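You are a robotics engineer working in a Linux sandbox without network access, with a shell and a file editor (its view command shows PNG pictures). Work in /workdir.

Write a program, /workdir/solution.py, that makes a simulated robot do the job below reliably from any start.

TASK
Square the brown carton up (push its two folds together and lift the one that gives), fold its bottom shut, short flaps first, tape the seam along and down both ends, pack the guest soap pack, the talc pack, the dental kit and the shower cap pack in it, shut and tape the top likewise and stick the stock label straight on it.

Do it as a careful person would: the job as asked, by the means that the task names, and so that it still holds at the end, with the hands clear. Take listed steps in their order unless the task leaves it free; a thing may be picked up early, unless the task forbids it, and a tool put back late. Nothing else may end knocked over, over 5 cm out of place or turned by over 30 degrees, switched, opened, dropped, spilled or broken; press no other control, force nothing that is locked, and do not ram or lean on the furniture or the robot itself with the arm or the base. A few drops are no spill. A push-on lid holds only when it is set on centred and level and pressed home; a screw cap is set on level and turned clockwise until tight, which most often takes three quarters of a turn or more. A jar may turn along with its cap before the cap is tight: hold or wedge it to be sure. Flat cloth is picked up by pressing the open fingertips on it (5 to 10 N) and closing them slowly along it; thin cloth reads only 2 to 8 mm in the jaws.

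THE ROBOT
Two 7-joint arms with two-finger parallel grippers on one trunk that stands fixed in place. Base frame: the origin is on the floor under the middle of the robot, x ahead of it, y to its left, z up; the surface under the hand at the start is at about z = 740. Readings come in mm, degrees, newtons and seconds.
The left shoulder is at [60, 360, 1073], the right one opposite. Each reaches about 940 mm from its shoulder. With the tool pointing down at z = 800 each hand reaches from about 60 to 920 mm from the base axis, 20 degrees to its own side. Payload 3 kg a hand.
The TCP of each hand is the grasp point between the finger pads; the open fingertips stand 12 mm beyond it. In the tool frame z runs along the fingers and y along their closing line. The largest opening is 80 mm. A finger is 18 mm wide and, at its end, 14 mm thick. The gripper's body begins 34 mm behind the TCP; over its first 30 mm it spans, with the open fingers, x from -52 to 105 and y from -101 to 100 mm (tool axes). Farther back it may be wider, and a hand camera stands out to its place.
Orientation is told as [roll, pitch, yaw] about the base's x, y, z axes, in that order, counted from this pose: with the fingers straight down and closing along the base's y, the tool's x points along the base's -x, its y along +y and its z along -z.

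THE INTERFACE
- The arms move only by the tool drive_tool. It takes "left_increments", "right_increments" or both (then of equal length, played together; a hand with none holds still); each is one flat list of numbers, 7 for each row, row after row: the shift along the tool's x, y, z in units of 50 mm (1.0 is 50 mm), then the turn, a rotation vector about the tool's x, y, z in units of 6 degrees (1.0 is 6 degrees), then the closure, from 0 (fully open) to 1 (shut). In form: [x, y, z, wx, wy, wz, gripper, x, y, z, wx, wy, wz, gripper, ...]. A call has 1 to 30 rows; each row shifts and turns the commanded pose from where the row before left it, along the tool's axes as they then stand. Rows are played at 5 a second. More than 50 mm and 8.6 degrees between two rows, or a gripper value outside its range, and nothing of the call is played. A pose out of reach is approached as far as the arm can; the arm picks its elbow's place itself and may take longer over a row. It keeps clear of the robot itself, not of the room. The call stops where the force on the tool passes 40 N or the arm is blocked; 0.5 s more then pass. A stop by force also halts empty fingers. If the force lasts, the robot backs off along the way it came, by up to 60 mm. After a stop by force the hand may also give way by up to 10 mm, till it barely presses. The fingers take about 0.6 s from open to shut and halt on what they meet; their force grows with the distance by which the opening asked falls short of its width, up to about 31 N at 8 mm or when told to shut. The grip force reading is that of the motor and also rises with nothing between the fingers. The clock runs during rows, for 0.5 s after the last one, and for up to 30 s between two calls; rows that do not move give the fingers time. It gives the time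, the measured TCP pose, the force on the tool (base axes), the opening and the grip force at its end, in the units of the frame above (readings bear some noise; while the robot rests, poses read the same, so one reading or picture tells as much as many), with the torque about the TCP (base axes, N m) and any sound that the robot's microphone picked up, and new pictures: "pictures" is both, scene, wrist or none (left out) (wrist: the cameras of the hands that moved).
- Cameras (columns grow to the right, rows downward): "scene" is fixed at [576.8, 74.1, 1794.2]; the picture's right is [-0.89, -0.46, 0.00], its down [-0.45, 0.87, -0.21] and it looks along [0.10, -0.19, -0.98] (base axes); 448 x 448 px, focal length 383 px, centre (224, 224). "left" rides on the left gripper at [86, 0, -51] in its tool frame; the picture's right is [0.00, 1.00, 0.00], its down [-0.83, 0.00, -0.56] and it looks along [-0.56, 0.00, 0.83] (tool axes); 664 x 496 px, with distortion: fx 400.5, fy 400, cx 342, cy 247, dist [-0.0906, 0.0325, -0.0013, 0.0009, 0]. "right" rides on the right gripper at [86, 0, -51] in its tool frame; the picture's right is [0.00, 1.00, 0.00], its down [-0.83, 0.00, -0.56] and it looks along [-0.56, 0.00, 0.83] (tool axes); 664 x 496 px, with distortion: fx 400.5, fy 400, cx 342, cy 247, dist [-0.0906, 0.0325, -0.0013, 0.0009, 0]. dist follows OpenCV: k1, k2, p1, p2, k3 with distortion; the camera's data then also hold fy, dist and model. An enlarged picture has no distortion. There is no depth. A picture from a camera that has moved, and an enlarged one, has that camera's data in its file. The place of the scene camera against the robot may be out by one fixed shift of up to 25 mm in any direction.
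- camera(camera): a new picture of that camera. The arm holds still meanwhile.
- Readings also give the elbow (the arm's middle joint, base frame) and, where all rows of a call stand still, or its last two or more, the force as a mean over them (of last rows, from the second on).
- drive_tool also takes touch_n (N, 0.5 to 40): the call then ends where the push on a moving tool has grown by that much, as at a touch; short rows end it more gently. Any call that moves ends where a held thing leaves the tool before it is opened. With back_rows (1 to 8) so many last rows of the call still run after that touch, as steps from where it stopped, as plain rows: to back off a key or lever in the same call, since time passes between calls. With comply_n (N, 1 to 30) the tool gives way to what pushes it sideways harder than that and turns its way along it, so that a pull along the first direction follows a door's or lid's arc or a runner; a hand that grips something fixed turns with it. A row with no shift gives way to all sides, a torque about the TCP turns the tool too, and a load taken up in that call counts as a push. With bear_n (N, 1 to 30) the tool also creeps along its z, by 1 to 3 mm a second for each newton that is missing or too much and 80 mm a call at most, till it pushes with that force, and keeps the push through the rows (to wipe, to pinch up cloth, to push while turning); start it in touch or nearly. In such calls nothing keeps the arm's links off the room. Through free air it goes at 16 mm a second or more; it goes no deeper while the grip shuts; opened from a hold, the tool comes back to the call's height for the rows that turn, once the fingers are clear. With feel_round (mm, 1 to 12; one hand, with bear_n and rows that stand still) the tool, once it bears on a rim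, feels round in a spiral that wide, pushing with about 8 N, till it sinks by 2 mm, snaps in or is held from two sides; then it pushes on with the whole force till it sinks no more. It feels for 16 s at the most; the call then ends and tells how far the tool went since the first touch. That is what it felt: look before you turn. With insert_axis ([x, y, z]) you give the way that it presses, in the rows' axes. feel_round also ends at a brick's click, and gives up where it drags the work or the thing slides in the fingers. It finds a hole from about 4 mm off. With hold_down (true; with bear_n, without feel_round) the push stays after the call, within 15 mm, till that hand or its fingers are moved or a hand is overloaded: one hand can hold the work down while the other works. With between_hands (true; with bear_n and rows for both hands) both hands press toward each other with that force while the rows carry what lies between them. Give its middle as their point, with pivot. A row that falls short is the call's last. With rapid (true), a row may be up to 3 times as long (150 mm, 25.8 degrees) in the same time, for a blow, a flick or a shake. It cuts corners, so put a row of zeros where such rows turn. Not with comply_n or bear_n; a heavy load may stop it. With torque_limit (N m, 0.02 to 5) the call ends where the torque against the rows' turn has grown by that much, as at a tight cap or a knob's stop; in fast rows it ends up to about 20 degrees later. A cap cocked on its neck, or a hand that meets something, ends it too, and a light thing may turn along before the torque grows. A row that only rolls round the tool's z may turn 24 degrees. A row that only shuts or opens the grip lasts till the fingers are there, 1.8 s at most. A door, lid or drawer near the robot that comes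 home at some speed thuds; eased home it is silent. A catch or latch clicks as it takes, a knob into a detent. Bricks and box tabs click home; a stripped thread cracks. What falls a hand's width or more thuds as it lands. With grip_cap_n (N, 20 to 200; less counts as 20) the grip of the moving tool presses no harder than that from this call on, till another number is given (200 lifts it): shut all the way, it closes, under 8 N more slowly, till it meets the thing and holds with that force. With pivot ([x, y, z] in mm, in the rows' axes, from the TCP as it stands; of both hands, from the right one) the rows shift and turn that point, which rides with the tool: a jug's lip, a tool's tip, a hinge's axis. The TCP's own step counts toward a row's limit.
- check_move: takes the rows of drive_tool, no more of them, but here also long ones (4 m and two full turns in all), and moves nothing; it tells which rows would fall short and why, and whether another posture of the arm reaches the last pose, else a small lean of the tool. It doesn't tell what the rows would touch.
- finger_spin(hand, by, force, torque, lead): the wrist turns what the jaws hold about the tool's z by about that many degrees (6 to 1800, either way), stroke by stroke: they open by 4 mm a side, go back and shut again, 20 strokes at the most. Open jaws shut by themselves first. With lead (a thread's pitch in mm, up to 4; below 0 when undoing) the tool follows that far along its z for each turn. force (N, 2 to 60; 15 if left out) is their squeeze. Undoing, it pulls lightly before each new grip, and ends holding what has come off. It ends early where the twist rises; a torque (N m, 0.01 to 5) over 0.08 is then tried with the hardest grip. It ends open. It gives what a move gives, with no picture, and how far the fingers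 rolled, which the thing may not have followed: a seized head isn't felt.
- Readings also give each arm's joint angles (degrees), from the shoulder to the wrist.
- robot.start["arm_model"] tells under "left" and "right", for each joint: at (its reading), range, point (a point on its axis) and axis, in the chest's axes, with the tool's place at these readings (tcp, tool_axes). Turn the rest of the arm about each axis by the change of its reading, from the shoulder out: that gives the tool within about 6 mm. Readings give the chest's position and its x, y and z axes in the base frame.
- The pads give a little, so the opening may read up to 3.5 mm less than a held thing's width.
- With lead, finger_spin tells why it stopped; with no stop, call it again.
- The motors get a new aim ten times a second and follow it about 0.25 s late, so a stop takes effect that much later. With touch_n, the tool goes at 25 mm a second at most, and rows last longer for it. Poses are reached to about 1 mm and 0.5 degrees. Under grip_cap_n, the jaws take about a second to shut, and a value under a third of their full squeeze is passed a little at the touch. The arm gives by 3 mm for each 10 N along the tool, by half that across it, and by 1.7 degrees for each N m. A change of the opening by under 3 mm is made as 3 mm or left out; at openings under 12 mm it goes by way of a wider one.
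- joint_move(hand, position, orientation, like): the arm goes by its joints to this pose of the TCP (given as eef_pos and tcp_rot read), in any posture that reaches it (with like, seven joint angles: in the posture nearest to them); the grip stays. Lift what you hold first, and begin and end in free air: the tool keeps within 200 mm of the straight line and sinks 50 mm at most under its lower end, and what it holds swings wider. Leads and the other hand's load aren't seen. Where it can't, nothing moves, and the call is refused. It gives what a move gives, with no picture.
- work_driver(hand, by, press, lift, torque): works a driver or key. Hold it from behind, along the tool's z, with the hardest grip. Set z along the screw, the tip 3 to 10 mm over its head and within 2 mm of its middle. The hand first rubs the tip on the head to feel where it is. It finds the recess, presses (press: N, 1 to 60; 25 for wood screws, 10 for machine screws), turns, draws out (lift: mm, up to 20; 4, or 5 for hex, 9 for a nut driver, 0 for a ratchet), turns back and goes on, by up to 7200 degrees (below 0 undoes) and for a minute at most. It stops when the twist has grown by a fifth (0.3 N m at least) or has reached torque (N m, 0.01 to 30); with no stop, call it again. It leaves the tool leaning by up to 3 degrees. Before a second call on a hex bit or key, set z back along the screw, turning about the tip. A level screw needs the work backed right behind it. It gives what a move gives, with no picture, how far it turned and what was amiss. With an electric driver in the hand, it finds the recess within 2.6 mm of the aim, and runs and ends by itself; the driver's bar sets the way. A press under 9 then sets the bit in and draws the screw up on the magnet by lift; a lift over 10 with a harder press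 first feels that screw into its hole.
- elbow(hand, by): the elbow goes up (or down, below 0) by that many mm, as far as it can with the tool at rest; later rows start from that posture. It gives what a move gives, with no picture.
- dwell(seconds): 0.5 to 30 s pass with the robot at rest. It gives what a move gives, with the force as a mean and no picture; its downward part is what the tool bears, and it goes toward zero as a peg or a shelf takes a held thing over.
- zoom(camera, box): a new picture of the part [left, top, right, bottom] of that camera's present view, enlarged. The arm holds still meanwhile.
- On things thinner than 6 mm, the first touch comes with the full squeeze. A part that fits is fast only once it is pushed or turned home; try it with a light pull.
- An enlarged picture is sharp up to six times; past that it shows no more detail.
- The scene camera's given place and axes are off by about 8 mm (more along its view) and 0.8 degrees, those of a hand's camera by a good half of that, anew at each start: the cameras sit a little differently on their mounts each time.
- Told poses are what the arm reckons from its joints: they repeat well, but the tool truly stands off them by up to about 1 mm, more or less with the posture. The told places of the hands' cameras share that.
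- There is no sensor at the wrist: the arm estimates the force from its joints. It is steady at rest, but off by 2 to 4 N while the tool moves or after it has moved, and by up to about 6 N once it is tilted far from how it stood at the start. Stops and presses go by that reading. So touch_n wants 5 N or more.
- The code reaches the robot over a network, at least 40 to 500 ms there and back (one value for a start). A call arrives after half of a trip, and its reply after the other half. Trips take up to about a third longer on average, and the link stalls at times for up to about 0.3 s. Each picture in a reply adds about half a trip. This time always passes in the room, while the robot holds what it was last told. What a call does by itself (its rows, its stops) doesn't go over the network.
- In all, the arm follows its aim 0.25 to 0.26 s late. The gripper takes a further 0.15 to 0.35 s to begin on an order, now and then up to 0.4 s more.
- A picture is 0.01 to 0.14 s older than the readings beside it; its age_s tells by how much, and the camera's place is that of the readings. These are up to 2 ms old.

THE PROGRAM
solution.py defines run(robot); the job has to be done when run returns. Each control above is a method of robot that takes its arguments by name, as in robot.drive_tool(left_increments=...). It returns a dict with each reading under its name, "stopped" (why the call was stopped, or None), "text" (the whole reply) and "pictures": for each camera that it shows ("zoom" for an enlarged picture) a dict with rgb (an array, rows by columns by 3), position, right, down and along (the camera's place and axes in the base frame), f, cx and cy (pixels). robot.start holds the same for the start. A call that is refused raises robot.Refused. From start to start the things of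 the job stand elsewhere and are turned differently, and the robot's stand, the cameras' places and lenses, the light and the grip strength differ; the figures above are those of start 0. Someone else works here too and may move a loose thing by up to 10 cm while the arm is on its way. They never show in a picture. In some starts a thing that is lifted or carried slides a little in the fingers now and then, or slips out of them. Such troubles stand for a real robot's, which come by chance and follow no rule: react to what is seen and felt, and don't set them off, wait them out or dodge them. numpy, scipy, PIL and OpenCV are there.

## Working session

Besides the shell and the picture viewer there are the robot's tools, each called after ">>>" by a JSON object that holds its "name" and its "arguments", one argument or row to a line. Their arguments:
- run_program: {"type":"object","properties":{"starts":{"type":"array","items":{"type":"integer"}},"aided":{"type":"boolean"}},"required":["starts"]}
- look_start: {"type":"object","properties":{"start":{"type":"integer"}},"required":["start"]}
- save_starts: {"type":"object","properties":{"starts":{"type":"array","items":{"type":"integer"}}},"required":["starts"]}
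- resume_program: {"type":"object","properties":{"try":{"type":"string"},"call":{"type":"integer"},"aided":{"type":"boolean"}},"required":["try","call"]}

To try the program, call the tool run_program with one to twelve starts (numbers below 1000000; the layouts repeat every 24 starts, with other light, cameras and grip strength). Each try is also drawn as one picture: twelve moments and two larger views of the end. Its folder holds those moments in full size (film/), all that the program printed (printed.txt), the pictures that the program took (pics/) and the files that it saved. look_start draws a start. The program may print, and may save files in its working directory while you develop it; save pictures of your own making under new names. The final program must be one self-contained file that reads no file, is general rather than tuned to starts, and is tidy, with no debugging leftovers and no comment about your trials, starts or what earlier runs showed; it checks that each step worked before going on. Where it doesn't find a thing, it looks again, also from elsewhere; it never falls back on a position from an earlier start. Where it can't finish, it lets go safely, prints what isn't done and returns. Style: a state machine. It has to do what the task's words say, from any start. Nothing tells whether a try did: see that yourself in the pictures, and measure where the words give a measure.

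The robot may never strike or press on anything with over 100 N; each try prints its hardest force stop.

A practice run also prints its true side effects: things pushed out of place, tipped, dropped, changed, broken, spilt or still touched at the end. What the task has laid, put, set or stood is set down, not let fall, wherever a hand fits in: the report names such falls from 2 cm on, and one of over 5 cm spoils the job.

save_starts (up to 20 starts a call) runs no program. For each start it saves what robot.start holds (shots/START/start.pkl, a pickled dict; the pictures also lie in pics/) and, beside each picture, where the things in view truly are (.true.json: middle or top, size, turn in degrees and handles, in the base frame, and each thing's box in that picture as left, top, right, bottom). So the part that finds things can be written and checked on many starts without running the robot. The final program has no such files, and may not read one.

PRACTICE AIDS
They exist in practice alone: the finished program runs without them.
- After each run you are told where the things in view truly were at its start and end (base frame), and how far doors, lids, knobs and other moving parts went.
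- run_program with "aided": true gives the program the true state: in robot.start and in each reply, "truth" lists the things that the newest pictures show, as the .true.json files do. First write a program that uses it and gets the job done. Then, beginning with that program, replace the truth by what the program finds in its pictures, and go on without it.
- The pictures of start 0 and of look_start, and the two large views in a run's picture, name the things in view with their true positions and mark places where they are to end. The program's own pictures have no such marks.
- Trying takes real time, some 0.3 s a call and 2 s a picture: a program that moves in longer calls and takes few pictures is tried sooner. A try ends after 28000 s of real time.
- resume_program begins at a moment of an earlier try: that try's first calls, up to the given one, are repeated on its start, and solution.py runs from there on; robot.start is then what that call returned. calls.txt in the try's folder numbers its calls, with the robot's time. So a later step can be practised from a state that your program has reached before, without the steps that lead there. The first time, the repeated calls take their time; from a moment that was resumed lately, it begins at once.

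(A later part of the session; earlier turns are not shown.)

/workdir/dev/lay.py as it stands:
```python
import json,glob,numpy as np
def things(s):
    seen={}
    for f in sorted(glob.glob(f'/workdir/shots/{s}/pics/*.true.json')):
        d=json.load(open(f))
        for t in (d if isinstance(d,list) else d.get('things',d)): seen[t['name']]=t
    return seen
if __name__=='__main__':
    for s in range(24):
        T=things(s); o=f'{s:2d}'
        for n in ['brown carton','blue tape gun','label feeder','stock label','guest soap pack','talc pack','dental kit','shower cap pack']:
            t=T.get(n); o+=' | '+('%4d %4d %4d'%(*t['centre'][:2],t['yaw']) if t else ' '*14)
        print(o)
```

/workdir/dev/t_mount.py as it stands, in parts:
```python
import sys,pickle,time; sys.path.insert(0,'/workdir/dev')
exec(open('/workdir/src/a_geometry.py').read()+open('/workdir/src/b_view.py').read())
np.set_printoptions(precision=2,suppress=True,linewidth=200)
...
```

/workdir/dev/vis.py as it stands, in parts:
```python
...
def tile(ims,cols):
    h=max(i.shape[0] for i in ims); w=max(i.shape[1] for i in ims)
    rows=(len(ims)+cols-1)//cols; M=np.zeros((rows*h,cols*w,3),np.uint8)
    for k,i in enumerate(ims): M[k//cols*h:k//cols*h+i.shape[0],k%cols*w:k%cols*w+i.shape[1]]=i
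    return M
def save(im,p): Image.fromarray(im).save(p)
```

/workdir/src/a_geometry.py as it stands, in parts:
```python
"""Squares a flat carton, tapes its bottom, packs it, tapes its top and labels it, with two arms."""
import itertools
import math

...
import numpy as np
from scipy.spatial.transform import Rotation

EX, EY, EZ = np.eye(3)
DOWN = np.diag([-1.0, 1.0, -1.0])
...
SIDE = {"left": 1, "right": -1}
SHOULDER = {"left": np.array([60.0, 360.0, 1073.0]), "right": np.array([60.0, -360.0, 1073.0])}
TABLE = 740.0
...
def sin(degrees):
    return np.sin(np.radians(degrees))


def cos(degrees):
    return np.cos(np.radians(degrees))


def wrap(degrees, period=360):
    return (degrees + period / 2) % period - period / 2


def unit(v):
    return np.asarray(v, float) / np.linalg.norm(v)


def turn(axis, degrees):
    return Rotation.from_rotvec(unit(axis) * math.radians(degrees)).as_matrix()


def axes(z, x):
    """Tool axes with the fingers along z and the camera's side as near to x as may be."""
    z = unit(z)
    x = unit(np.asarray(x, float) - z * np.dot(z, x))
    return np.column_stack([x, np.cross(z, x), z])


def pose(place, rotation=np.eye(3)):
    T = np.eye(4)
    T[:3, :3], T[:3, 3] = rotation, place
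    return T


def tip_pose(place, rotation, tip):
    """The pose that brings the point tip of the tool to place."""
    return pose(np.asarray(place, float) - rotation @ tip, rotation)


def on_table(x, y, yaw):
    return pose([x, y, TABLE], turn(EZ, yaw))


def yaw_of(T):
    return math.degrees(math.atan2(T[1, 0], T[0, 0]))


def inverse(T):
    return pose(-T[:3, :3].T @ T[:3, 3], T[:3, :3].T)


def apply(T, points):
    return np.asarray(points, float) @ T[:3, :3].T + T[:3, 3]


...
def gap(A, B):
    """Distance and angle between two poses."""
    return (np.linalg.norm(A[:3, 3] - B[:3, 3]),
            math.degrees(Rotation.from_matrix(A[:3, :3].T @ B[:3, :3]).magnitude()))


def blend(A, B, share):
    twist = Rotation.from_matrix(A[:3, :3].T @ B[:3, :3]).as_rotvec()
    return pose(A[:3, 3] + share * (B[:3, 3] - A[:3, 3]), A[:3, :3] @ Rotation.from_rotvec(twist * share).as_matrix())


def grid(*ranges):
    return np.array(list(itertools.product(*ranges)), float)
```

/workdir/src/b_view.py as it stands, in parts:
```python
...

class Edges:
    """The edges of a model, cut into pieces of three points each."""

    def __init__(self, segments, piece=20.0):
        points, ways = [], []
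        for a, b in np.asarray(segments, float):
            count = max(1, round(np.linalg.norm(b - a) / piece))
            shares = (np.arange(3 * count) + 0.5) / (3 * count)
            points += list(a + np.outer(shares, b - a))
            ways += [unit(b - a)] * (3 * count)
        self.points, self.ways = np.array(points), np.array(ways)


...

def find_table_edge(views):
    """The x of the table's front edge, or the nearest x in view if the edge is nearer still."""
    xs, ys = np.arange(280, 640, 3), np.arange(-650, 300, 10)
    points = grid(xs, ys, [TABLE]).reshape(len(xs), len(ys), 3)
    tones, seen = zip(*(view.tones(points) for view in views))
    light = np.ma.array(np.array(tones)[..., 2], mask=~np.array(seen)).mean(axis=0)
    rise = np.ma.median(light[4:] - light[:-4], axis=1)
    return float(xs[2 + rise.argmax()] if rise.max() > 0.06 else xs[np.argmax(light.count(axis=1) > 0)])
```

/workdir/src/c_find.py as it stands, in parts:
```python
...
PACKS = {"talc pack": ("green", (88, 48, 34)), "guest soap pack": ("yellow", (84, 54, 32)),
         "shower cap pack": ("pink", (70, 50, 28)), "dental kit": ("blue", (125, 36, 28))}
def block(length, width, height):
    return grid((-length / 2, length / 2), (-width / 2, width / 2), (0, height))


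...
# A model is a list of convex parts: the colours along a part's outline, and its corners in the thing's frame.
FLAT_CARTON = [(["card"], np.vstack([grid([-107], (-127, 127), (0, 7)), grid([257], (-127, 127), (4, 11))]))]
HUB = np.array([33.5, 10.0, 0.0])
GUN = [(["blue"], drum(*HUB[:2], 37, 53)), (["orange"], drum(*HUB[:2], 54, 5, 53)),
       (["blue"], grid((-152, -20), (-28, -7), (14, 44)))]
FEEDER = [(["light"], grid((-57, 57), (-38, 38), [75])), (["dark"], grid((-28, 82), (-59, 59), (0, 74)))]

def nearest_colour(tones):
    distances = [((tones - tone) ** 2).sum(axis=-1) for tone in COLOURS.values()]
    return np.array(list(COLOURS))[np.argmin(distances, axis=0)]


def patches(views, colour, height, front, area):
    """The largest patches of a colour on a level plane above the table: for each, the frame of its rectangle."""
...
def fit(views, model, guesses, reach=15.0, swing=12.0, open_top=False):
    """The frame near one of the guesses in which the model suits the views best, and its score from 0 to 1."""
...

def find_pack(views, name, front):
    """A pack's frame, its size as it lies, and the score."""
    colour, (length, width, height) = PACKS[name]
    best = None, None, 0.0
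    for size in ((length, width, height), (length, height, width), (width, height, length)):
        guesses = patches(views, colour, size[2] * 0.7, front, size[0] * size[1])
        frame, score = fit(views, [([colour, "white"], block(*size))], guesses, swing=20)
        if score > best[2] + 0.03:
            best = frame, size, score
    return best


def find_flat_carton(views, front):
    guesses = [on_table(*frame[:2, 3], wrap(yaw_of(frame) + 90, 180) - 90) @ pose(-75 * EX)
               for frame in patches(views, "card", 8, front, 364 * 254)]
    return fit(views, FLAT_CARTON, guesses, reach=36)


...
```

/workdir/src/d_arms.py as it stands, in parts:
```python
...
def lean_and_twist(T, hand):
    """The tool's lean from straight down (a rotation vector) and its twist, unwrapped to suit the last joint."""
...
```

```bash
cd /workdir; python3 - <<'E'
s=open('src/a_geometry.py').read()
s=s.replace("import itertools\n","import collections\nimport itertools\n").replace("from scipy.spatial","from scipy.optimize import least_squares\nfrom scipy.spatial")
s=s.replace('''def on_table(''','''def inward(hand, lean, camera):
    """Tool axes that lean from the hand's own side toward the middle."""
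    return axes([0, -SIDE[hand] * sin(lean), -cos(lean)], camera)


def on_table(''')
open('src/a_geometry.py','w').write(s)

s=open('src/b_view.py').read()
s=s[:s.index('def find_table_edge')]+'''def find_table_edge(views, start, way, breadth):
    """How far from start, along way, the table begins; or the view begins, if the table's edge is out of it."""
    depths = np.arange(0, 360, 3)
    points = start + depths[:, None, None] * way + np.outer(np.arange(0, breadth, 10), np.cross(EZ, way))
    tones, seen = zip(*(view.tones(points) for view in views))
    light = np.ma.array(np.array(tones)[..., 2], mask=~np.array(seen)).mean(axis=0)
    rise = np.ma.median(light[4:] - light[:-4], axis=1)
    return float(depths[2 + rise.argmax()] if rise.max() > 0.06 else depths[np.argmax(light.count(axis=1) > 0)])


def find_squint(sightings):
    """The turn of a camera about the finger pads that makes its sightings of things from two sides agree.

    A sighting is a pair of a view and the place of the thing in it.
    """
    def turned(angles):
        return tip_pose(PADS_IN_VIEW, Rotation.from_euler("xy", angles, degrees=True).as_matrix(), PADS_IN_VIEW)

    def place(view, seen_at, angles):
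        camera = view.pose @ turned(angles)
        ray = camera[:3, :3] @ apply(inverse(view.pose), seen_at)
        return (camera[:3, 3] + ray * (seen_at[2] - camera[2, 3]) / ray[2])[:2]

    def misses(angles):
        return np.concatenate([place(*one, angles) - place(*other, angles) for one, other in sightings] + [angles])

    return turned(least_squares(misses, np.zeros(2), loss="soft_l1", f_scale=2).x)
'''
s=s.replace('''

class Edges''','''
PADS_IN_VIEW = np.array([0.0, 38.0, 92.0])


class Edges''',1).replace("]])\n\nPADS_IN_VIEW","]])\nPADS_IN_VIEW")
open('src/b_view.py','w').write(s)

s=open('src/c_find.py').read()
s=s.replace('''np.vstack([grid([-107], (-127, 127), (0, 7)), grid([257], (-127, 127), (4, 11))])''','''np.vstack([grid((-127, 127), [107], (0, 7)), grid((-127, 127), [-257], (4, 11))])''')
s=s.replace('''def nearest_colour''','''def pack_model(name, size):
    return [([PACKS[name][0], "white"], block(*size))]


def tube_model(angle):
    """The carton on its side, with its short walls raised by this angle."""
    bottom = grid((-127, 127), (-113, 113), [0])
    return FLAT_CARTON if angle < 5 else [(["card"], np.vstack([bottom, bottom + [0, -150 * cos(angle), 7 + 150 * sin(angle)]]))]


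def nearest_colour''')
s=s.replace('''fit(views, [([colour, "white"], block(*size))], guesses, swing=20)''','''fit(views, pack_model(name, size), guesses + list(known), swing=20)''')
s=s.replace("def find_pack(views, name, front):","def find_pack(views, front, name, *known):")
s=s[:s.index('def find_flat_carton')]+'''def find_flat_carton(views, front, *known):
    guesses = [on_table(*frame[:2, 3], wrap(yaw_of(frame) + 90, 180)) @ pose(75 * EY)
               for frame in patches(views, "card", 8, front, 364 * 254)]
    return fit(views, FLAT_CARTON, guesses + list(known), reach=36)


def find_gun(views, front, *known):
    guesses = [on_table(*frame[:2, 3], yaw) @ pose(-HUB)
               for frame in patches(views, "orange", 45, front, 11000) for yaw in range(0, 360, 30)]
    return fit(views, GUN, guesses + list(known), reach=24, swing=16)


def find_feeder(views, front, *known):
    guesses = [on_table(*frame[:2, 3], yaw) @ pose(-27 * EX)
               for frame in patches(views, "dark", 55, front, 14000) for yaw in range(-60, 61, 30)]
    return fit(views, FEEDER, guesses + list(known), reach=36, swing=16)
'''
open('src/c_find.py','w').write(s)
E
cat > src/e_plan.py <<'E'


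# ---------------------------------------------------------------- planning

GUN_GRASP = pose([-32, -17.5, 31], DOWN)
ROLLER = np.array([141.0, -50.0, 29.0])
LEG = 47
HAND_SHAPE = np.vstack([grid((-24, 0, 24), np.linspace(-101, 101, 15), (-36, -90)),
                        grid((-50, 98), (-15, 15), [-45]), grid([112], (-15, 15), [-66])])


def gun_pose(x, z, pitch):
    """The hand that holds the gun's roller at x along the seam and z above the table, pitched nose down."""
    return tip_pose([x, 0, z], turn(EY, pitch) @ turn(EX, 90), ROLLER) @ GUN_GRASP


def wrist_reach(T, hand):
    return np.linalg.norm(T[:3, 3] - 207 * T[:3, 2] - SHOULDER[hand])


def footprint(frame, xs, ys):
    return apply(frame, grid(np.linspace(*xs, 10), np.linspace(*ys, 8), [0]))


def pack_footprint(frame, size):
    return footprint(frame, (-size[0] / 2, size[0] / 2), (-size[1] / 2, size[1] / 2))


def room(points, frame, *spans):
    """How far the points keep outside a box in this frame; below zero where they enter it."""
    local = apply(inverse(frame), points)[:, :len(spans)]
    low, high = np.array(spans, float).T
    beyond = np.maximum(low - local, local - high)
    return (np.linalg.norm(beyond.clip(0), axis=1) + beyond.max(axis=1).clip(max=0)).min()


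def distance(points, frame):
    return np.linalg.norm(points[:, :2] - frame[:2, 3], axis=1).min()


def lack(have, need):
    return max(0.0, need - have)


class Table:
    """What lies where on the table, and the places chosen for the work."""

    def __init__(self, front, left_end):
        self.front, self.left_end = front, left_end
        self.gun = self.feeder = self.squaring_place = self.work_place = None
        self.packs = {}
        self.flat_way = []

    def tall_things(self):
        return np.vstack([footprint(self.feeder, (-57, 84), (-60, 60)), footprint(self.gun, (-153, -20), (-28, -7)),
                          footprint(self.gun, (-20, 153), (-62, 64))])

    def squaring_room(self, points, place):
        return min(room(points, place, (-130, 130), (-262, 150)), room(points, place, (-45, 45), (0, 262)),
                   distance(points, place) - 145)

    def packing_room(self, points, place):
        return room(points.mean(axis=0)[None], on_table(*place[:2, 3], 0), (-200, 200), (-250, 245))

    def spare_room(self, points):
        """How far a pack with this footprint keeps out of the way of the work."""
        return min(self.squaring_room(points, self.squaring_place), self.packing_room(points, self.work_place),
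                   *(room(points, frame, (-127, 127), (-260, 110)) for frame in self.flat_way))

    def choose_places(self, flat):
        """Chooses where to square the carton, and where and how turned to do the rest."""
        tall = self.tall_things()
        packs = [pack_footprint(*pack) for pack in self.packs.values()]
        label_way = footprint(self.feeder, (-230, -57), (-40, 110))
        spots = grid(np.arange(self.front + 110, self.front + 200, 10), np.arange(-320, 20, 10))

        def way(place):
            return [blend(flat, place, share) for share in np.linspace(0.2, 1, 5)]

        def squaring_cost(place):
            crowding = (lack(room(tall, place, (-127, 127), (-262, 190)), 15)
                        + lack(room(tall, place, (-50, 50), (-340, 0)), 15)
                        + lack(room(tall, place, (-105, 105), (0, 262)), 10) + lack(distance(tall, place), 155)
                        + lack(min(room(tall, frame, (-127, 127), (-260, 110)) for frame in way(place)), 8))
            return (10 * crowding + 25 * sum(self.squaring_room(pack, place) < 5 for pack in packs)
                    + 0.5 * lack(place[0, 3], self.front + 135) + 0.5 * lack(place[0, 3], 520)
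                    + 0.1 * np.linalg.norm(place[:2, 3] - (600, -170)))

        def work_cost(place):
            crowding = (lack(distance(tall, place), 180) + lack(room(tall, place, (-110, 110), (-230, 230)), 10)
                        + lack(room(label_way, place, (-114, 114), (-79, 79)), 15))
            straining = (lack(wrist_reach(place @ gun_pose(-135, 181 - LEG, 33), "right"), 345)
                         + lack(780, wrist_reach(place @ gun_pose(135, 115, 90), "right"))
                         + lack(790, distance(SHOULDER["left"][None], place)))
            return (10 * crowding + 3 * straining + 15 * sum(self.packing_room(pack, place) < 5 for pack in packs)
                    + lack(place[0, 3], self.front + 130) + lack(100, gap(place, self.squaring_place)[0])
                    + 0.5 * abs(yaw_of(place)))

        self.squaring_place = min((on_table(*spot, 0) for spot in spots), key=squaring_cost)
        self.flat_way = [flat] + way(self.squaring_place)
        self.work_place = min((on_table(*spot, yaw) for spot in spots for yaw in range(-20, 36, 5)), key=work_cost)

    def hand_room(self, T, opening, name, carton):
        """How far a hand at this pose keeps from all things but the named pack."""
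        fingers = grid((-9, 9), np.outer((-1, 1), (opening / 2, opening / 2 + 15)).ravel(), (12, -10))
        points = apply(T, np.vstack([HAND_SHAPE, fingers]))
        boxes = [(self.feeder, (-30, 84), (-60, 60), (-50, 76)), (self.feeder, (-57, 0), (-38, 38), (60, 76)), *carton]
        boxes += [(frame, (-size[0] / 2, size[0] / 2), (-size[1] / 2, size[1] / 2), (-50, size[2]))
                  for other, (frame, size) in self.packs.items() if other != name]
        return min(points[:, 2].min() - TABLE, *(room(points, *box) for box in boxes))

    def grasps(self, name, pitches, carton):
        """Poses of the left hand in a pack's frame that keep clear of all else, the easiest first."""
        frame, size = self.packs[name]
        options = []
        for pitch, flip, roll in itertools.product(pitches, (0, 180), (0, -9, 9, -18, 18)):
            grasp = pose([0, 0, size[2] - 2], turn(EZ, flip) @ turn(EX, roll) @ axes([sin(pitch), 0, -cos(pitch)], EX))
            clear = max(self.hand_room(frame @ grasp, opening, name, carton) for opening in pack_openings(size))
            options.append((abs(roll) + 8 * lack(clear, 8) + awkwardness(frame @ grasp), clear, grasp))
        return [grasp for _, clear, grasp in sorted(options, key=lambda option: option[0]) if clear > 1]

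    def parking_places(self, name, grasp, carton):
        """Free places for a pack outside the work, the best first."""
        frame, size = self.packs[name]
        others = np.vstack([self.tall_things()] + [pack_footprint(*pack) for other, pack in self.packs.items()
                                                   if other != name])
        options = []
        for x, y, yaw in grid(np.arange(self.front + 45, self.front + 420, 20), np.arange(0, self.left_end - 35, 20),
                              range(-180, 180, 30)):
            place = on_table(x, y, yaw)
            points = pack_footprint(place, size)
            inside = min(points[:, 0].min() - self.front, self.left_end - points[:, 1].max())
            apart = room(others, place, (-size[0] / 2, size[0] / 2), (-size[1] / 2 - 18, size[1] / 2 + 18))
            if inside > 12 and apart > 10 and self.spare_room(points) > 10:
                cost = (awkwardness(place @ grasp) + awkwardness(place @ pose([0, 0, 30], PACKING_LEAN))
                        + lack(apart, 35) + 0.05 * gap(place, frame)[0] + 0.05 * gap(place, frame)[1])
                options.append((cost, place))
        places = [place for _, place in sorted(options, key=lambda option: option[0])]
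        return (place for place in places if self.hand_room(place @ grasp, size[1] + 14, name, carton) > 8)


PACKING_PITCH = 22
PACKING_LEAN = axes([sin(PACKING_PITCH), 0, -cos(PACKING_PITCH)], EX)


def pack_openings(size):
    return min(80, size[1] + 24), size[1] + 12


def awkwardness(T):
    """A cost for poses that take the left arm near the end of its reach or of its last joint, or fold its wrist."""
    wrist = T[:3, 3] - 207 * T[:3, 2] - SHOULDER["left"]
    lean, twist = lean_and_twist(T, "left")
    last_joint = twist - math.degrees(math.atan2(wrist[1], wrist[0]))
    backward = -unit(wrist[:2]) @ T[:2, 2]
    return (2 * lack(last_joint, -190) + 2 * lack(100, last_joint) + lack(745, np.linalg.norm(wrist))
            + lack(np.linalg.norm(wrist), 380) + 0.5 * max(backward, 0) * lack(np.linalg.norm(wrist), 680))
E
cd dev; cat > t_plan.py <<'E'
import sys,pickle,time,glob,os
exec(''.join(open(f).read() for f in sorted(glob.glob('/workdir/src/[a-e]_*.py'))))
from vis import tile, save
from lay import things
np.set_printoptions(precision=0,suppress=True,linewidth=200)
GUNS={0:(741,-596,-2),1:(634,-586,10),2:(662,-717,29),3:(772,-629,24),5:(673,-612,-2),7:(744,-641,9),8:(736,-637,10),9:(733,-623,10),10:(811,-558,35),11:(684,-636,10)}
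FRONT={0:517,1:420,2:418,3:517,4:367,5:468,6:467,7:518,8:517,9:517,10:517,11:468,12:517,13:468,14:468,15:468,16:320,17:517,18:567,19:418,20:468,21:517,22:468,23:517}
ims=[]
for s in (map(int,sys.argv[1:]) if sys.argv[1:] else range(24)):
    T=things(s); t0=time.time(); c=T['brown carton']; flat=on_table(*c['centre'][:2],c['yaw']+90)
    tb=Table(FRONT[s],T['stock label']['centre'][1]+400)
    g=T.get('blue tape gun'); tb.gun=on_table(*g['centre'][:2],g['yaw']) if g else on_table(*GUNS.get(s,(FRONT[s]+220,c['centre'][1]-400,10)))
    tb.feeder=on_table(*T['stock label']['centre'][:2],T['stock label']['yaw']+90)
    tb.packs={n:(on_table(*T[n]['centre'][:2],T[n]['yaw']),PACKS[n][1]) for n in PACKS}
    tb.choose_places(flat); t1=time.time()
    im=np.full((230,330,3),255,np.uint8); P=lambda p:(int((500-p[1])/4),int((1100-p[0])/4+10))
    def poly(pts,col,w=1): cv2.polylines(im,[cv2.convexHull(np.array([P(p) for p in pts]))],True,col,w)
    poly(footprint(flat,(-127,127),(-260,110)),(200,200,200)); poly(footprint(tb.squaring_place,(-127,127),(-260,110)),(200,120,0)); poly(footprint(tb.work_place,(-113,113),(-77,77)),(255,0,0),2)
    for p in tb.tall_things(): cv2.circle(im,P(p),1,(0,0,0),-1)
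    cv2.line(im,P((tb.front,tb.left_end)),P((tb.front,-900)),(0,0,0)); cv2.line(im,P((tb.front,tb.left_end)),P((1000,tb.left_end)),(0,0,0))
    o=''
    for n in PACKS: poly(pack_footprint(*tb.packs[n]),(150,150,255))
    for n in sorted(PACKS,key=lambda n:-tb.packs[n][0][1,3]):
        if tb.spare_room(pack_footprint(*tb.packs[n]))<5:
            gs=tb.grasps(n,(0,22),[]); pl=next(tb.parking_places(n,gs[0],[]),None) if gs else None
            o+=f' {n[:4]}:{len(gs)}'+('' if pl is not None else ' NOPLACE')
            if pl is not None: tb.packs[n]=(pl,tb.packs[n][1])
    for n in PACKS:
        poly(pack_footprint(*tb.packs[n]),(0,0,255),2)
        gs=tb.grasps(n,(22,),[(on_table(*tb.work_place[:2,3],0),(-110,110),(-145,145),(0,170))]); o+=f' |{awkwardness(tb.packs[n][0]@gs[0]):.0f}' if gs else ' |none'
    W=tb.work_place; cv2.putText(im,str(s),(2,14),0,.5,(0,0,0)); ims.append(im)
    print(s,tb.squaring_place[:2,3],W[:2,3],round(yaw_of(W)),round(wrist_reach(W@gun_pose(-135,134,33),'right')),round(wrist_reach(W@gun_pose(135,115,90),'right')),round(distance(SHOULDER['left'][None],W)),o,f'{t1-t0:.1f} {time.time()-t1:.1f}s')
save(tile(ims,4),'m1.png')
E
python3 t_plan.py
```

```text
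0 [ 657. -170.] [ 667. -140.] 0 353 776 786  gues:20 dent:16 NOPLACE |0 |0 |0 |none 1.3 2.8s
1 [ 530. -230.] [ 560. -250.] 15 349 719 789  dent:16 |0 |1 |0 |0 1.3 0.8s
2 [ 568. -270.] [ 538. -280.] 15 346 700 799  gues:20 dent:11 NOPLACE |17 |0 |0 |none 1.2 1.7s
3 [ 657. -250.] [ 647. -160.] 5 354 773 784  dent:16 |0 |0 |2 |0 1.3 1.1s
4 [ 487. -210.] [ 497. -290.] 20 348 671 783  gues:20 |0 |0 |18 |0 1.2 0.7s
5 [ 588. -200.] [ 608. -200.] 10 347 751 784  gues:20 |0 |0 |0 |0 1.3 1.0s
6 [ 607. -150.] [ 637. -170.] 5 345 763 783  gues:20 |2 |0 |0 |0 1.3 1.2s
7 [ 648. -260.] [ 638. -170.] 5 346 764 784  gues:20 dent:10 |0 |0 |10 |0 1.3 1.9s
8 [ 637. -290.] [ 637. -180.] 5 346 764 790  gues:20 dent:12 NOPLACE |41 |0 |0 |none 1.3 1.9s
9 [ 657. -190.] [ 647. -160.] 5 354 773 784  dent:13 |0 |0 |0 |0 1.2 0.9s
10 [ 657. -170.] [ 647. -160.] 5 354 773 784  dent:13 gues:20 |0 |7 |0 |0 1.3 1.5s
11 [ 588. -200.] [ 608. -200.] 10 347 751 784  gues:20 |7 |0 |0 |0 1.2 0.9s
12 [ 637. -220.] [ 637. -180.] 5 346 764 790  dent:0 NOPLACE gues:19 |0 |0 |0 |none 1.3 0.9s
13 [ 588. -220.] [ 608. -200.] 10 347 751 784  dent:3 NOPLACE |0 |14 |53 |none 1.2 1.1s
14 [ 588. -170.] [ 608. -200.] 10 347 751 784  dent:16 |0 |0 |0 |0 1.2 0.8s
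15 [ 608. -220.] [ 608. -200.] 10 347 751 784  gues:20 dent:16 |0 |0 |3 |0 1.3 2.1s
16 [ 450. -160.] [ 450. -260.] 30 350 641 732  gues:20 |12 |0 |0 |27 1.2 1.2s
17 [ 637. -260.] [ 637. -170.] 5 345 763 783  dent:11 gues:20 |7 |0 |0 |0 1.2 1.7s
18 [ 687. -220.] [ 677. -160.] -5 346 767 807  dent:11 gues:20 |0 |0 |0 |0 1.2 1.7s
19 [ 538. -210.] [ 548. -260.] 20 372 719 789  |1 |0 |20 |7 1.3 0.0s
20 [ 578. -190.] [ 608. -200.] 10 347 751 784  talc:20 |0 |1 |0 |none 1.3 1.2s
21 [ 647. -240.] [ 637. -170.] 5 345 763 783  talc:19 gues:2 NOPLACE dent:14 NOPLACE |0 |none |0 |none 1.3 3.6s
22 [ 588. -130.] [ 658. -150.] 0 344 767 786  |3 |0 |2 |0 1.3 0.0s
23 [ 637. -170.] [ 647. -160.] 5 354 773 784  |0 |0 |2 |none 1.3 0.0s
```

View /workdir/dev/m1.png

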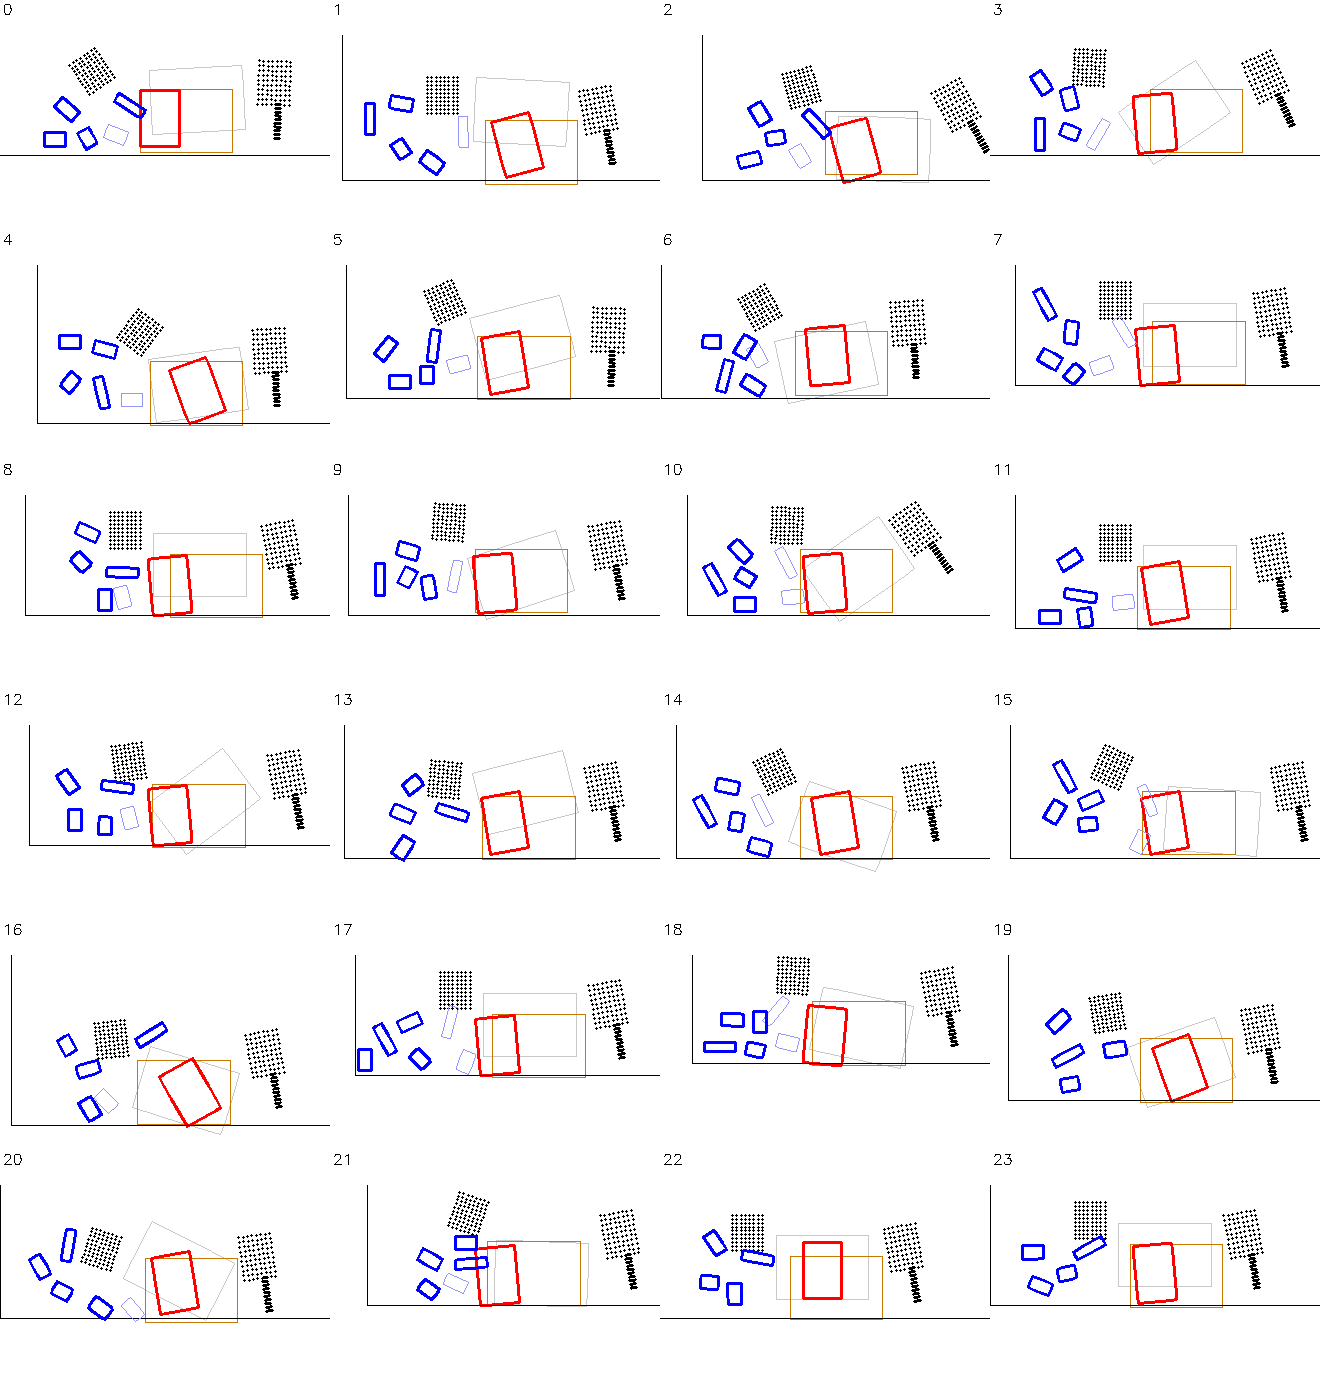

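```bash
cd /workdir; ls; ls src dev; cat src/a_geometry.py src/b_view.py
```

```text
dev
pics
runs
shots
solution.py
src
start0
dev:
base0.py
dbg.py
e1.py
e10.py
e11.py
e12.py
e13.py
e14.py
e15.py
e16.py
e17.py
e18.py
e19.py
e2.py
e20.py
e21.py
e22.py
e23.py
e24.py
e25.py
e26.py
e27.py
e28.py
e29.py
e3.py
e30.py
e31.py
e32.py
e33.py
e4.py
e5.py
e6.py
e7.py
e8.py
e9.py
gun.py
k1.py
k2.py
kin.py
last.py
lay.py
lib.py
m1.png
m2.png
mk.sh
mont.py
mounts.pkl
ortho.py
pv.py
r_000_left.png
r_000_right.png
r_000_scene.png
r_001_right.png
r_002_zoom.png
r_003_right.png
r_003_zoom.png
r_004_right.png
r_005_right.png
r_006_right.png
r_008_right.png
r_011_right.png
r_012_left.png
r_013_left.png
r_014_left.png
r_017_left.png
r_018_right.png
r_018_scene.png
r_019_left.png
r_020_left.png
steps.py
t_col.py
t_find.py
t_geo.py
t_m3.py
t_m4.py
t_mount.py
t_mount2.py
t_plan.py
t_show.py
t_sv.py
vis.py

src:
a_geometry.py
b_view.py
c_find.py
d_arms.py
e_plan.py
"""Squares a flat carton, tapes its bottom, packs it, tapes its top and labels it, with two arms."""
import collections
import itertools
import math

import cv2
import numpy as np
from scipy.optimize import least_squares
from scipy.spatial.transform import Rotation

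EX, EY, EZ = np.eye(3)
DOWN = np.diag([-1.0, 1.0, -1.0])
HANDS = ("left", "right")
SIDE = {"left": 1, "right": -1}
SHOULDER = {"left": np.array([60.0, 360.0, 1073.0]), "right": np.array([60.0, -360.0, 1073.0])}
TABLE = 740.0


class Trouble(Exception):
    """A step did not work, and trying again has not helped."""


# ---------------------------------------------------------------- geometry

def sin(degrees):
    return np.sin(np.radians(degrees))


def cos(degrees):
    return np.cos(np.radians(degrees))


def wrap(degrees, period=360):
    return (degrees + period / 2) % period - period / 2


def unit(v):
    return np.asarray(v, float) / np.linalg.norm(v)


def turn(axis, degrees):
    return Rotation.from_rotvec(unit(axis) * math.radians(degrees)).as_matrix()


def axes(z, x):
    """Tool axes with the fingers along z and the camera's side as near to x as may be."""
    z = unit(z)
    x = unit(np.asarray(x, float) - z * np.dot(z, x))
    return np.column_stack([x, np.cross(z, x), z])


def pose(place, rotation=np.eye(3)):
    T = np.eye(4)
    T[:3, :3], T[:3, 3] = rotation, place
    return T


def tip_pose(place, rotation, tip):
    """The pose that brings the point tip of the tool to place."""
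    return pose(np.asarray(place, float) - rotation @ tip, rotation)


def inward(hand, lean, camera):
    """Tool axes that lean from the hand's own side toward the middle."""
    return axes([0, -SIDE[hand] * sin(lean), -cos(lean)], camera)


def on_table(x, y, yaw):
    return pose([x, y, TABLE], turn(EZ, yaw))


def yaw_of(T):
    return math.degrees(math.atan2(T[1, 0], T[0, 0]))


def inverse(T):
    return pose(-T[:3, :3].T @ T[:3, 3], T[:3, :3].T)


def apply(T, points):
    return np.asarray(points, float) @ T[:3, :3].T + T[:3, 3]


def shifted(T, by):
    return pose(T[:3, 3] + by, T[:3, :3])


def raised(T, by):
    return shifted(T, by * EZ)


def gap(A, B):
    """Distance and angle between two poses."""
    return (np.linalg.norm(A[:3, 3] - B[:3, 3]),
            math.degrees(Rotation.from_matrix(A[:3, :3].T @ B[:3, :3]).magnitude()))


def blend(A, B, share):
    twist = Rotation.from_matrix(A[:3, :3].T @ B[:3, :3]).as_rotvec()
    return pose(A[:3, 3] + share * (B[:3, 3] - A[:3, 3]), A[:3, :3] @ Rotation.from_rotvec(twist * share).as_matrix())


def grid(*ranges):
    return np.array(list(itertools.product(*ranges)), float)


# ---------------------------------------------------------------- pictures

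CAMERA_AT = np.array([86.0, 0.0, -51.0])
CAMERA_AXES = np.array([EY, unit([-0.83, 0, -0.56]), unit([-0.56, 0, 0.83])])
TONE = np.array([[1, -1, 0], [0, -1, 1], [0, 0.3, 0]], np.float32)
PAD = np.array([[9, 39.6, 10.1], [9, 49.0, 10.0], [9, 48.9, -5.3], [-9, 48.9, -5.0], [-9, 40.8, -4.8]])
PADS_IN_VIEW = np.array([0.0, 38.0, 92.0])


class Edges:
    """The edges of a model, cut into pieces of three points each."""

    def __init__(self, segments, piece=20.0):
        points, ways = [], []
        for a, b in np.asarray(segments, float):
            count = max(1, round(np.linalg.norm(b - a) / piece))
            shares = (np.arange(3 * count) + 0.5) / (3 * count)
            points += list(a + np.outer(shares, b - a))
            ways += [unit(b - a)] * (3 * count)
        self.points, self.ways = np.array(points), np.array(ways)


class View:
    """A picture of a hand's camera.

    Its tone is red over green, blue over green and brightness, as logarithms, counted from the table's tone.
    """

    def __init__(self, picture, mount=np.eye(4), table=0.0, opening=None):
        told = pose(picture["position"], np.column_stack([picture[k] for k in ("right", "down", "along")]))
        self.pose = told @ mount
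        self.place = self.pose[:3, 3]
        self.focus = np.array([picture["f"], picture["fy"]])
        self.centre = np.array([picture["cx"], picture["cy"]]) - 0.5
        self.distortion = picture["dist"]
        light = np.log(cv2.GaussianBlur(picture["rgb"].astype(np.float32), (0, 0), 0.8) + 12)
        self.tone = light @ TONE.T - np.float32(table)
        self.clear = np.ones(light.shape[:2], np.float32)
        self.smooth = {}
        if opening is not None:
            self.hide_fingers(told @ inverse(pose(CAMERA_AT, CAMERA_AXES.T)), opening)

    def hide_fingers(self, tool, opening):
        for side in (-1, 1):
            corners = [[x, side * (opening / 2 + y), z] for x in (-12, 12)
                       for y, z in ((-2, 14), (16, 14), (-2, -10), (19, -10), (10, -40), (36, -40))]
            self.hide(apply(tool, corners))

    def hide(self, points):
        """Leaves out what lies behind the hull of these points."""
        outline = cv2.convexHull(np.round(self.project(points)).clip(-5000, 5000).astype(np.int32))
        cv2.fillConvexPoly(self.clear, outline, 0.0)

    def project(self, points):
        local = (np.asarray(points, float) - self.place) @ self.pose[:3, :3]
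        depth = np.maximum(local[..., 2], 5.0)
        x, y = local[..., 0] / depth, local[..., 1] / depth
        k1, k2, p1, p2, k3 = self.distortion
        r = np.minimum(x * x + y * y, 2.0)
        gain = 1 + r * (k1 + r * (k2 + r * k3))
        return np.stack([x * gain + 2 * p1 * x * y + p2 * (r + 2 * x * x),
                         y * gain + 2 * p2 * x * y + p1 * (r + 2 * y * y)], -1) * self.focus + self.centre

    @staticmethod
    def sample(image, pixels):
        """The image at these pixels (rows by columns by 2); zero outside it."""
        return cv2.remap(image, pixels.astype(np.float32), None, cv2.INTER_LINEAR)

    def tones(self, points):
        """The tone at these points (rows by columns by 3), and whether they are in view."""
        pixels = self.project(points)
        return self.sample(self.tone, pixels), self.sample(self.clear, pixels) > 0.99

    def steps(self, points, ways, width):
        """For each piece of each of several placed models: the step in tone across it, and whether it is in view."""
        if width not in self.smooth:
            self.smooth[width] = cv2.GaussianBlur(self.tone, (0, 0), width / 2)
        pixels = self.project(points)
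        along = self.project(points + ways) - pixels
        across = along[..., ::-1] * (width, -width) / (np.linalg.norm(along, axis=-1, keepdims=True) + 1e-9)
        step = self.sample(self.smooth[width], pixels + across) - self.sample(self.smooth[width], pixels - across)
        seen = np.minimum(self.sample(self.clear, pixels + across), self.sample(self.clear, pixels - across))
        return (step.reshape(len(points), -1, 3, 3).mean(axis=2),
                seen.reshape(len(points), -1, 3).min(axis=2) > 0.99)


def find_mount(pictures):
    """How a hand's camera truly sits against its told place, from the pads of the open fingers in its pictures."""
    local = dict(position=CAMERA_AT, right=CAMERA_AXES[0], down=CAMERA_AXES[1], along=CAMERA_AXES[2])
    views = [View({**picture, **local}) for picture in pictures]
    mirrored = (PAD * (1, -1, 1))[::-1]
    edges = Edges([pair for pad in (PAD, mirrored) for pair in zip(pad, pad[1:])], piece=6)
    points, ways = (edges.points - CAMERA_AT) @ CAMERA_AXES.T, edges.ways @ CAMERA_AXES.T
    best = np.zeros(4)
    stages = [(14, 24, 21, 0, 7), (3, 6, 9, 0, 4), (1.2, 3, 7, 0.6, 3)] + [(0.4, 1.2, 5, 0.3, 1.5)] * 3
    for reach, depth, count, roll, width in stages:
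        span = np.linspace(-1, 1, count)
        tries = best + grid(reach * span, reach * span, depth * span, np.unique(np.linspace(-roll, roll, 5)))
        rolls = Rotation.from_euler("z", tries[:, 3:], degrees=True).as_matrix()
        placed = (points - tries[:, None, :3]) @ rolls @ CAMERA_AXES + CAMERA_AT
        score = sum(np.tanh(6 * view.steps(placed, ways @ rolls @ CAMERA_AXES, width)[0][..., 2]).mean(axis=1)
                    for view in views)
        best = tries[np.argmax(score)]
    return pose(best[:3], turn(EZ, best[3]))


def find_table_tone(views):
    """The tone of the bare table: that of the brighter part of its middle."""
    strip = grid(range(600, 780, 6), range(-750, 320, 6), [TABLE])[None]
    tones = np.concatenate([tone[seen] for tone, seen in (view.tones(strip) for view in views)])
    low, high = np.percentile(tones[:, 2], (55, 92))
    return np.median(tones[(tones[:, 2] >= low) & (tones[:, 2] <= high)], axis=0)


def find_table_edge(views, start, way, breadth):
    """How far from start, along way, the table begins; or the view begins, if the table's edge is out of it."""
    depths = np.arange(0, 360, 3)
    points = start + depths[:, None, None] * way + np.outer(np.arange(0, breadth, 10), np.cross(EZ, way))
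    tones, seen = zip(*(view.tones(points) for view in views))
    light = np.ma.array(np.array(tones)[..., 2], mask=~np.array(seen)).mean(axis=0)
    rise = np.ma.median(light[4:] - light[:-4], axis=1)
    return float(depths[2 + rise.argmax()] if rise.max() > 0.06 else depths[np.argmax(light.count(axis=1) > 0)])


def find_squint(sightings):
    """The turn of a camera about the finger pads that makes its sightings of things from two sides agree.

    A sighting is a pair of a view and the place of the thing in it.
    """
    def turned(angles):
        return tip_pose(PADS_IN_VIEW, Rotation.from_euler("xy", angles, degrees=True).as_matrix(), PADS_IN_VIEW)

    def place(view, seen_at, angles):
        camera = view.pose @ turned(angles)
        ray = camera[:3, :3] @ apply(inverse(view.pose), seen_at)
        return (camera[:3, 3] + ray * (seen_at[2] - camera[2, 3]) / ray[2])[:2]

    def misses(angles):
        return np.concatenate([place(*one, angles) - place(*other, angles) for one, other in sightings] + [angles])

    return turned(least_squares(misses, np.zeros(2), loss="soft_l1", f_scale=2).x)
```

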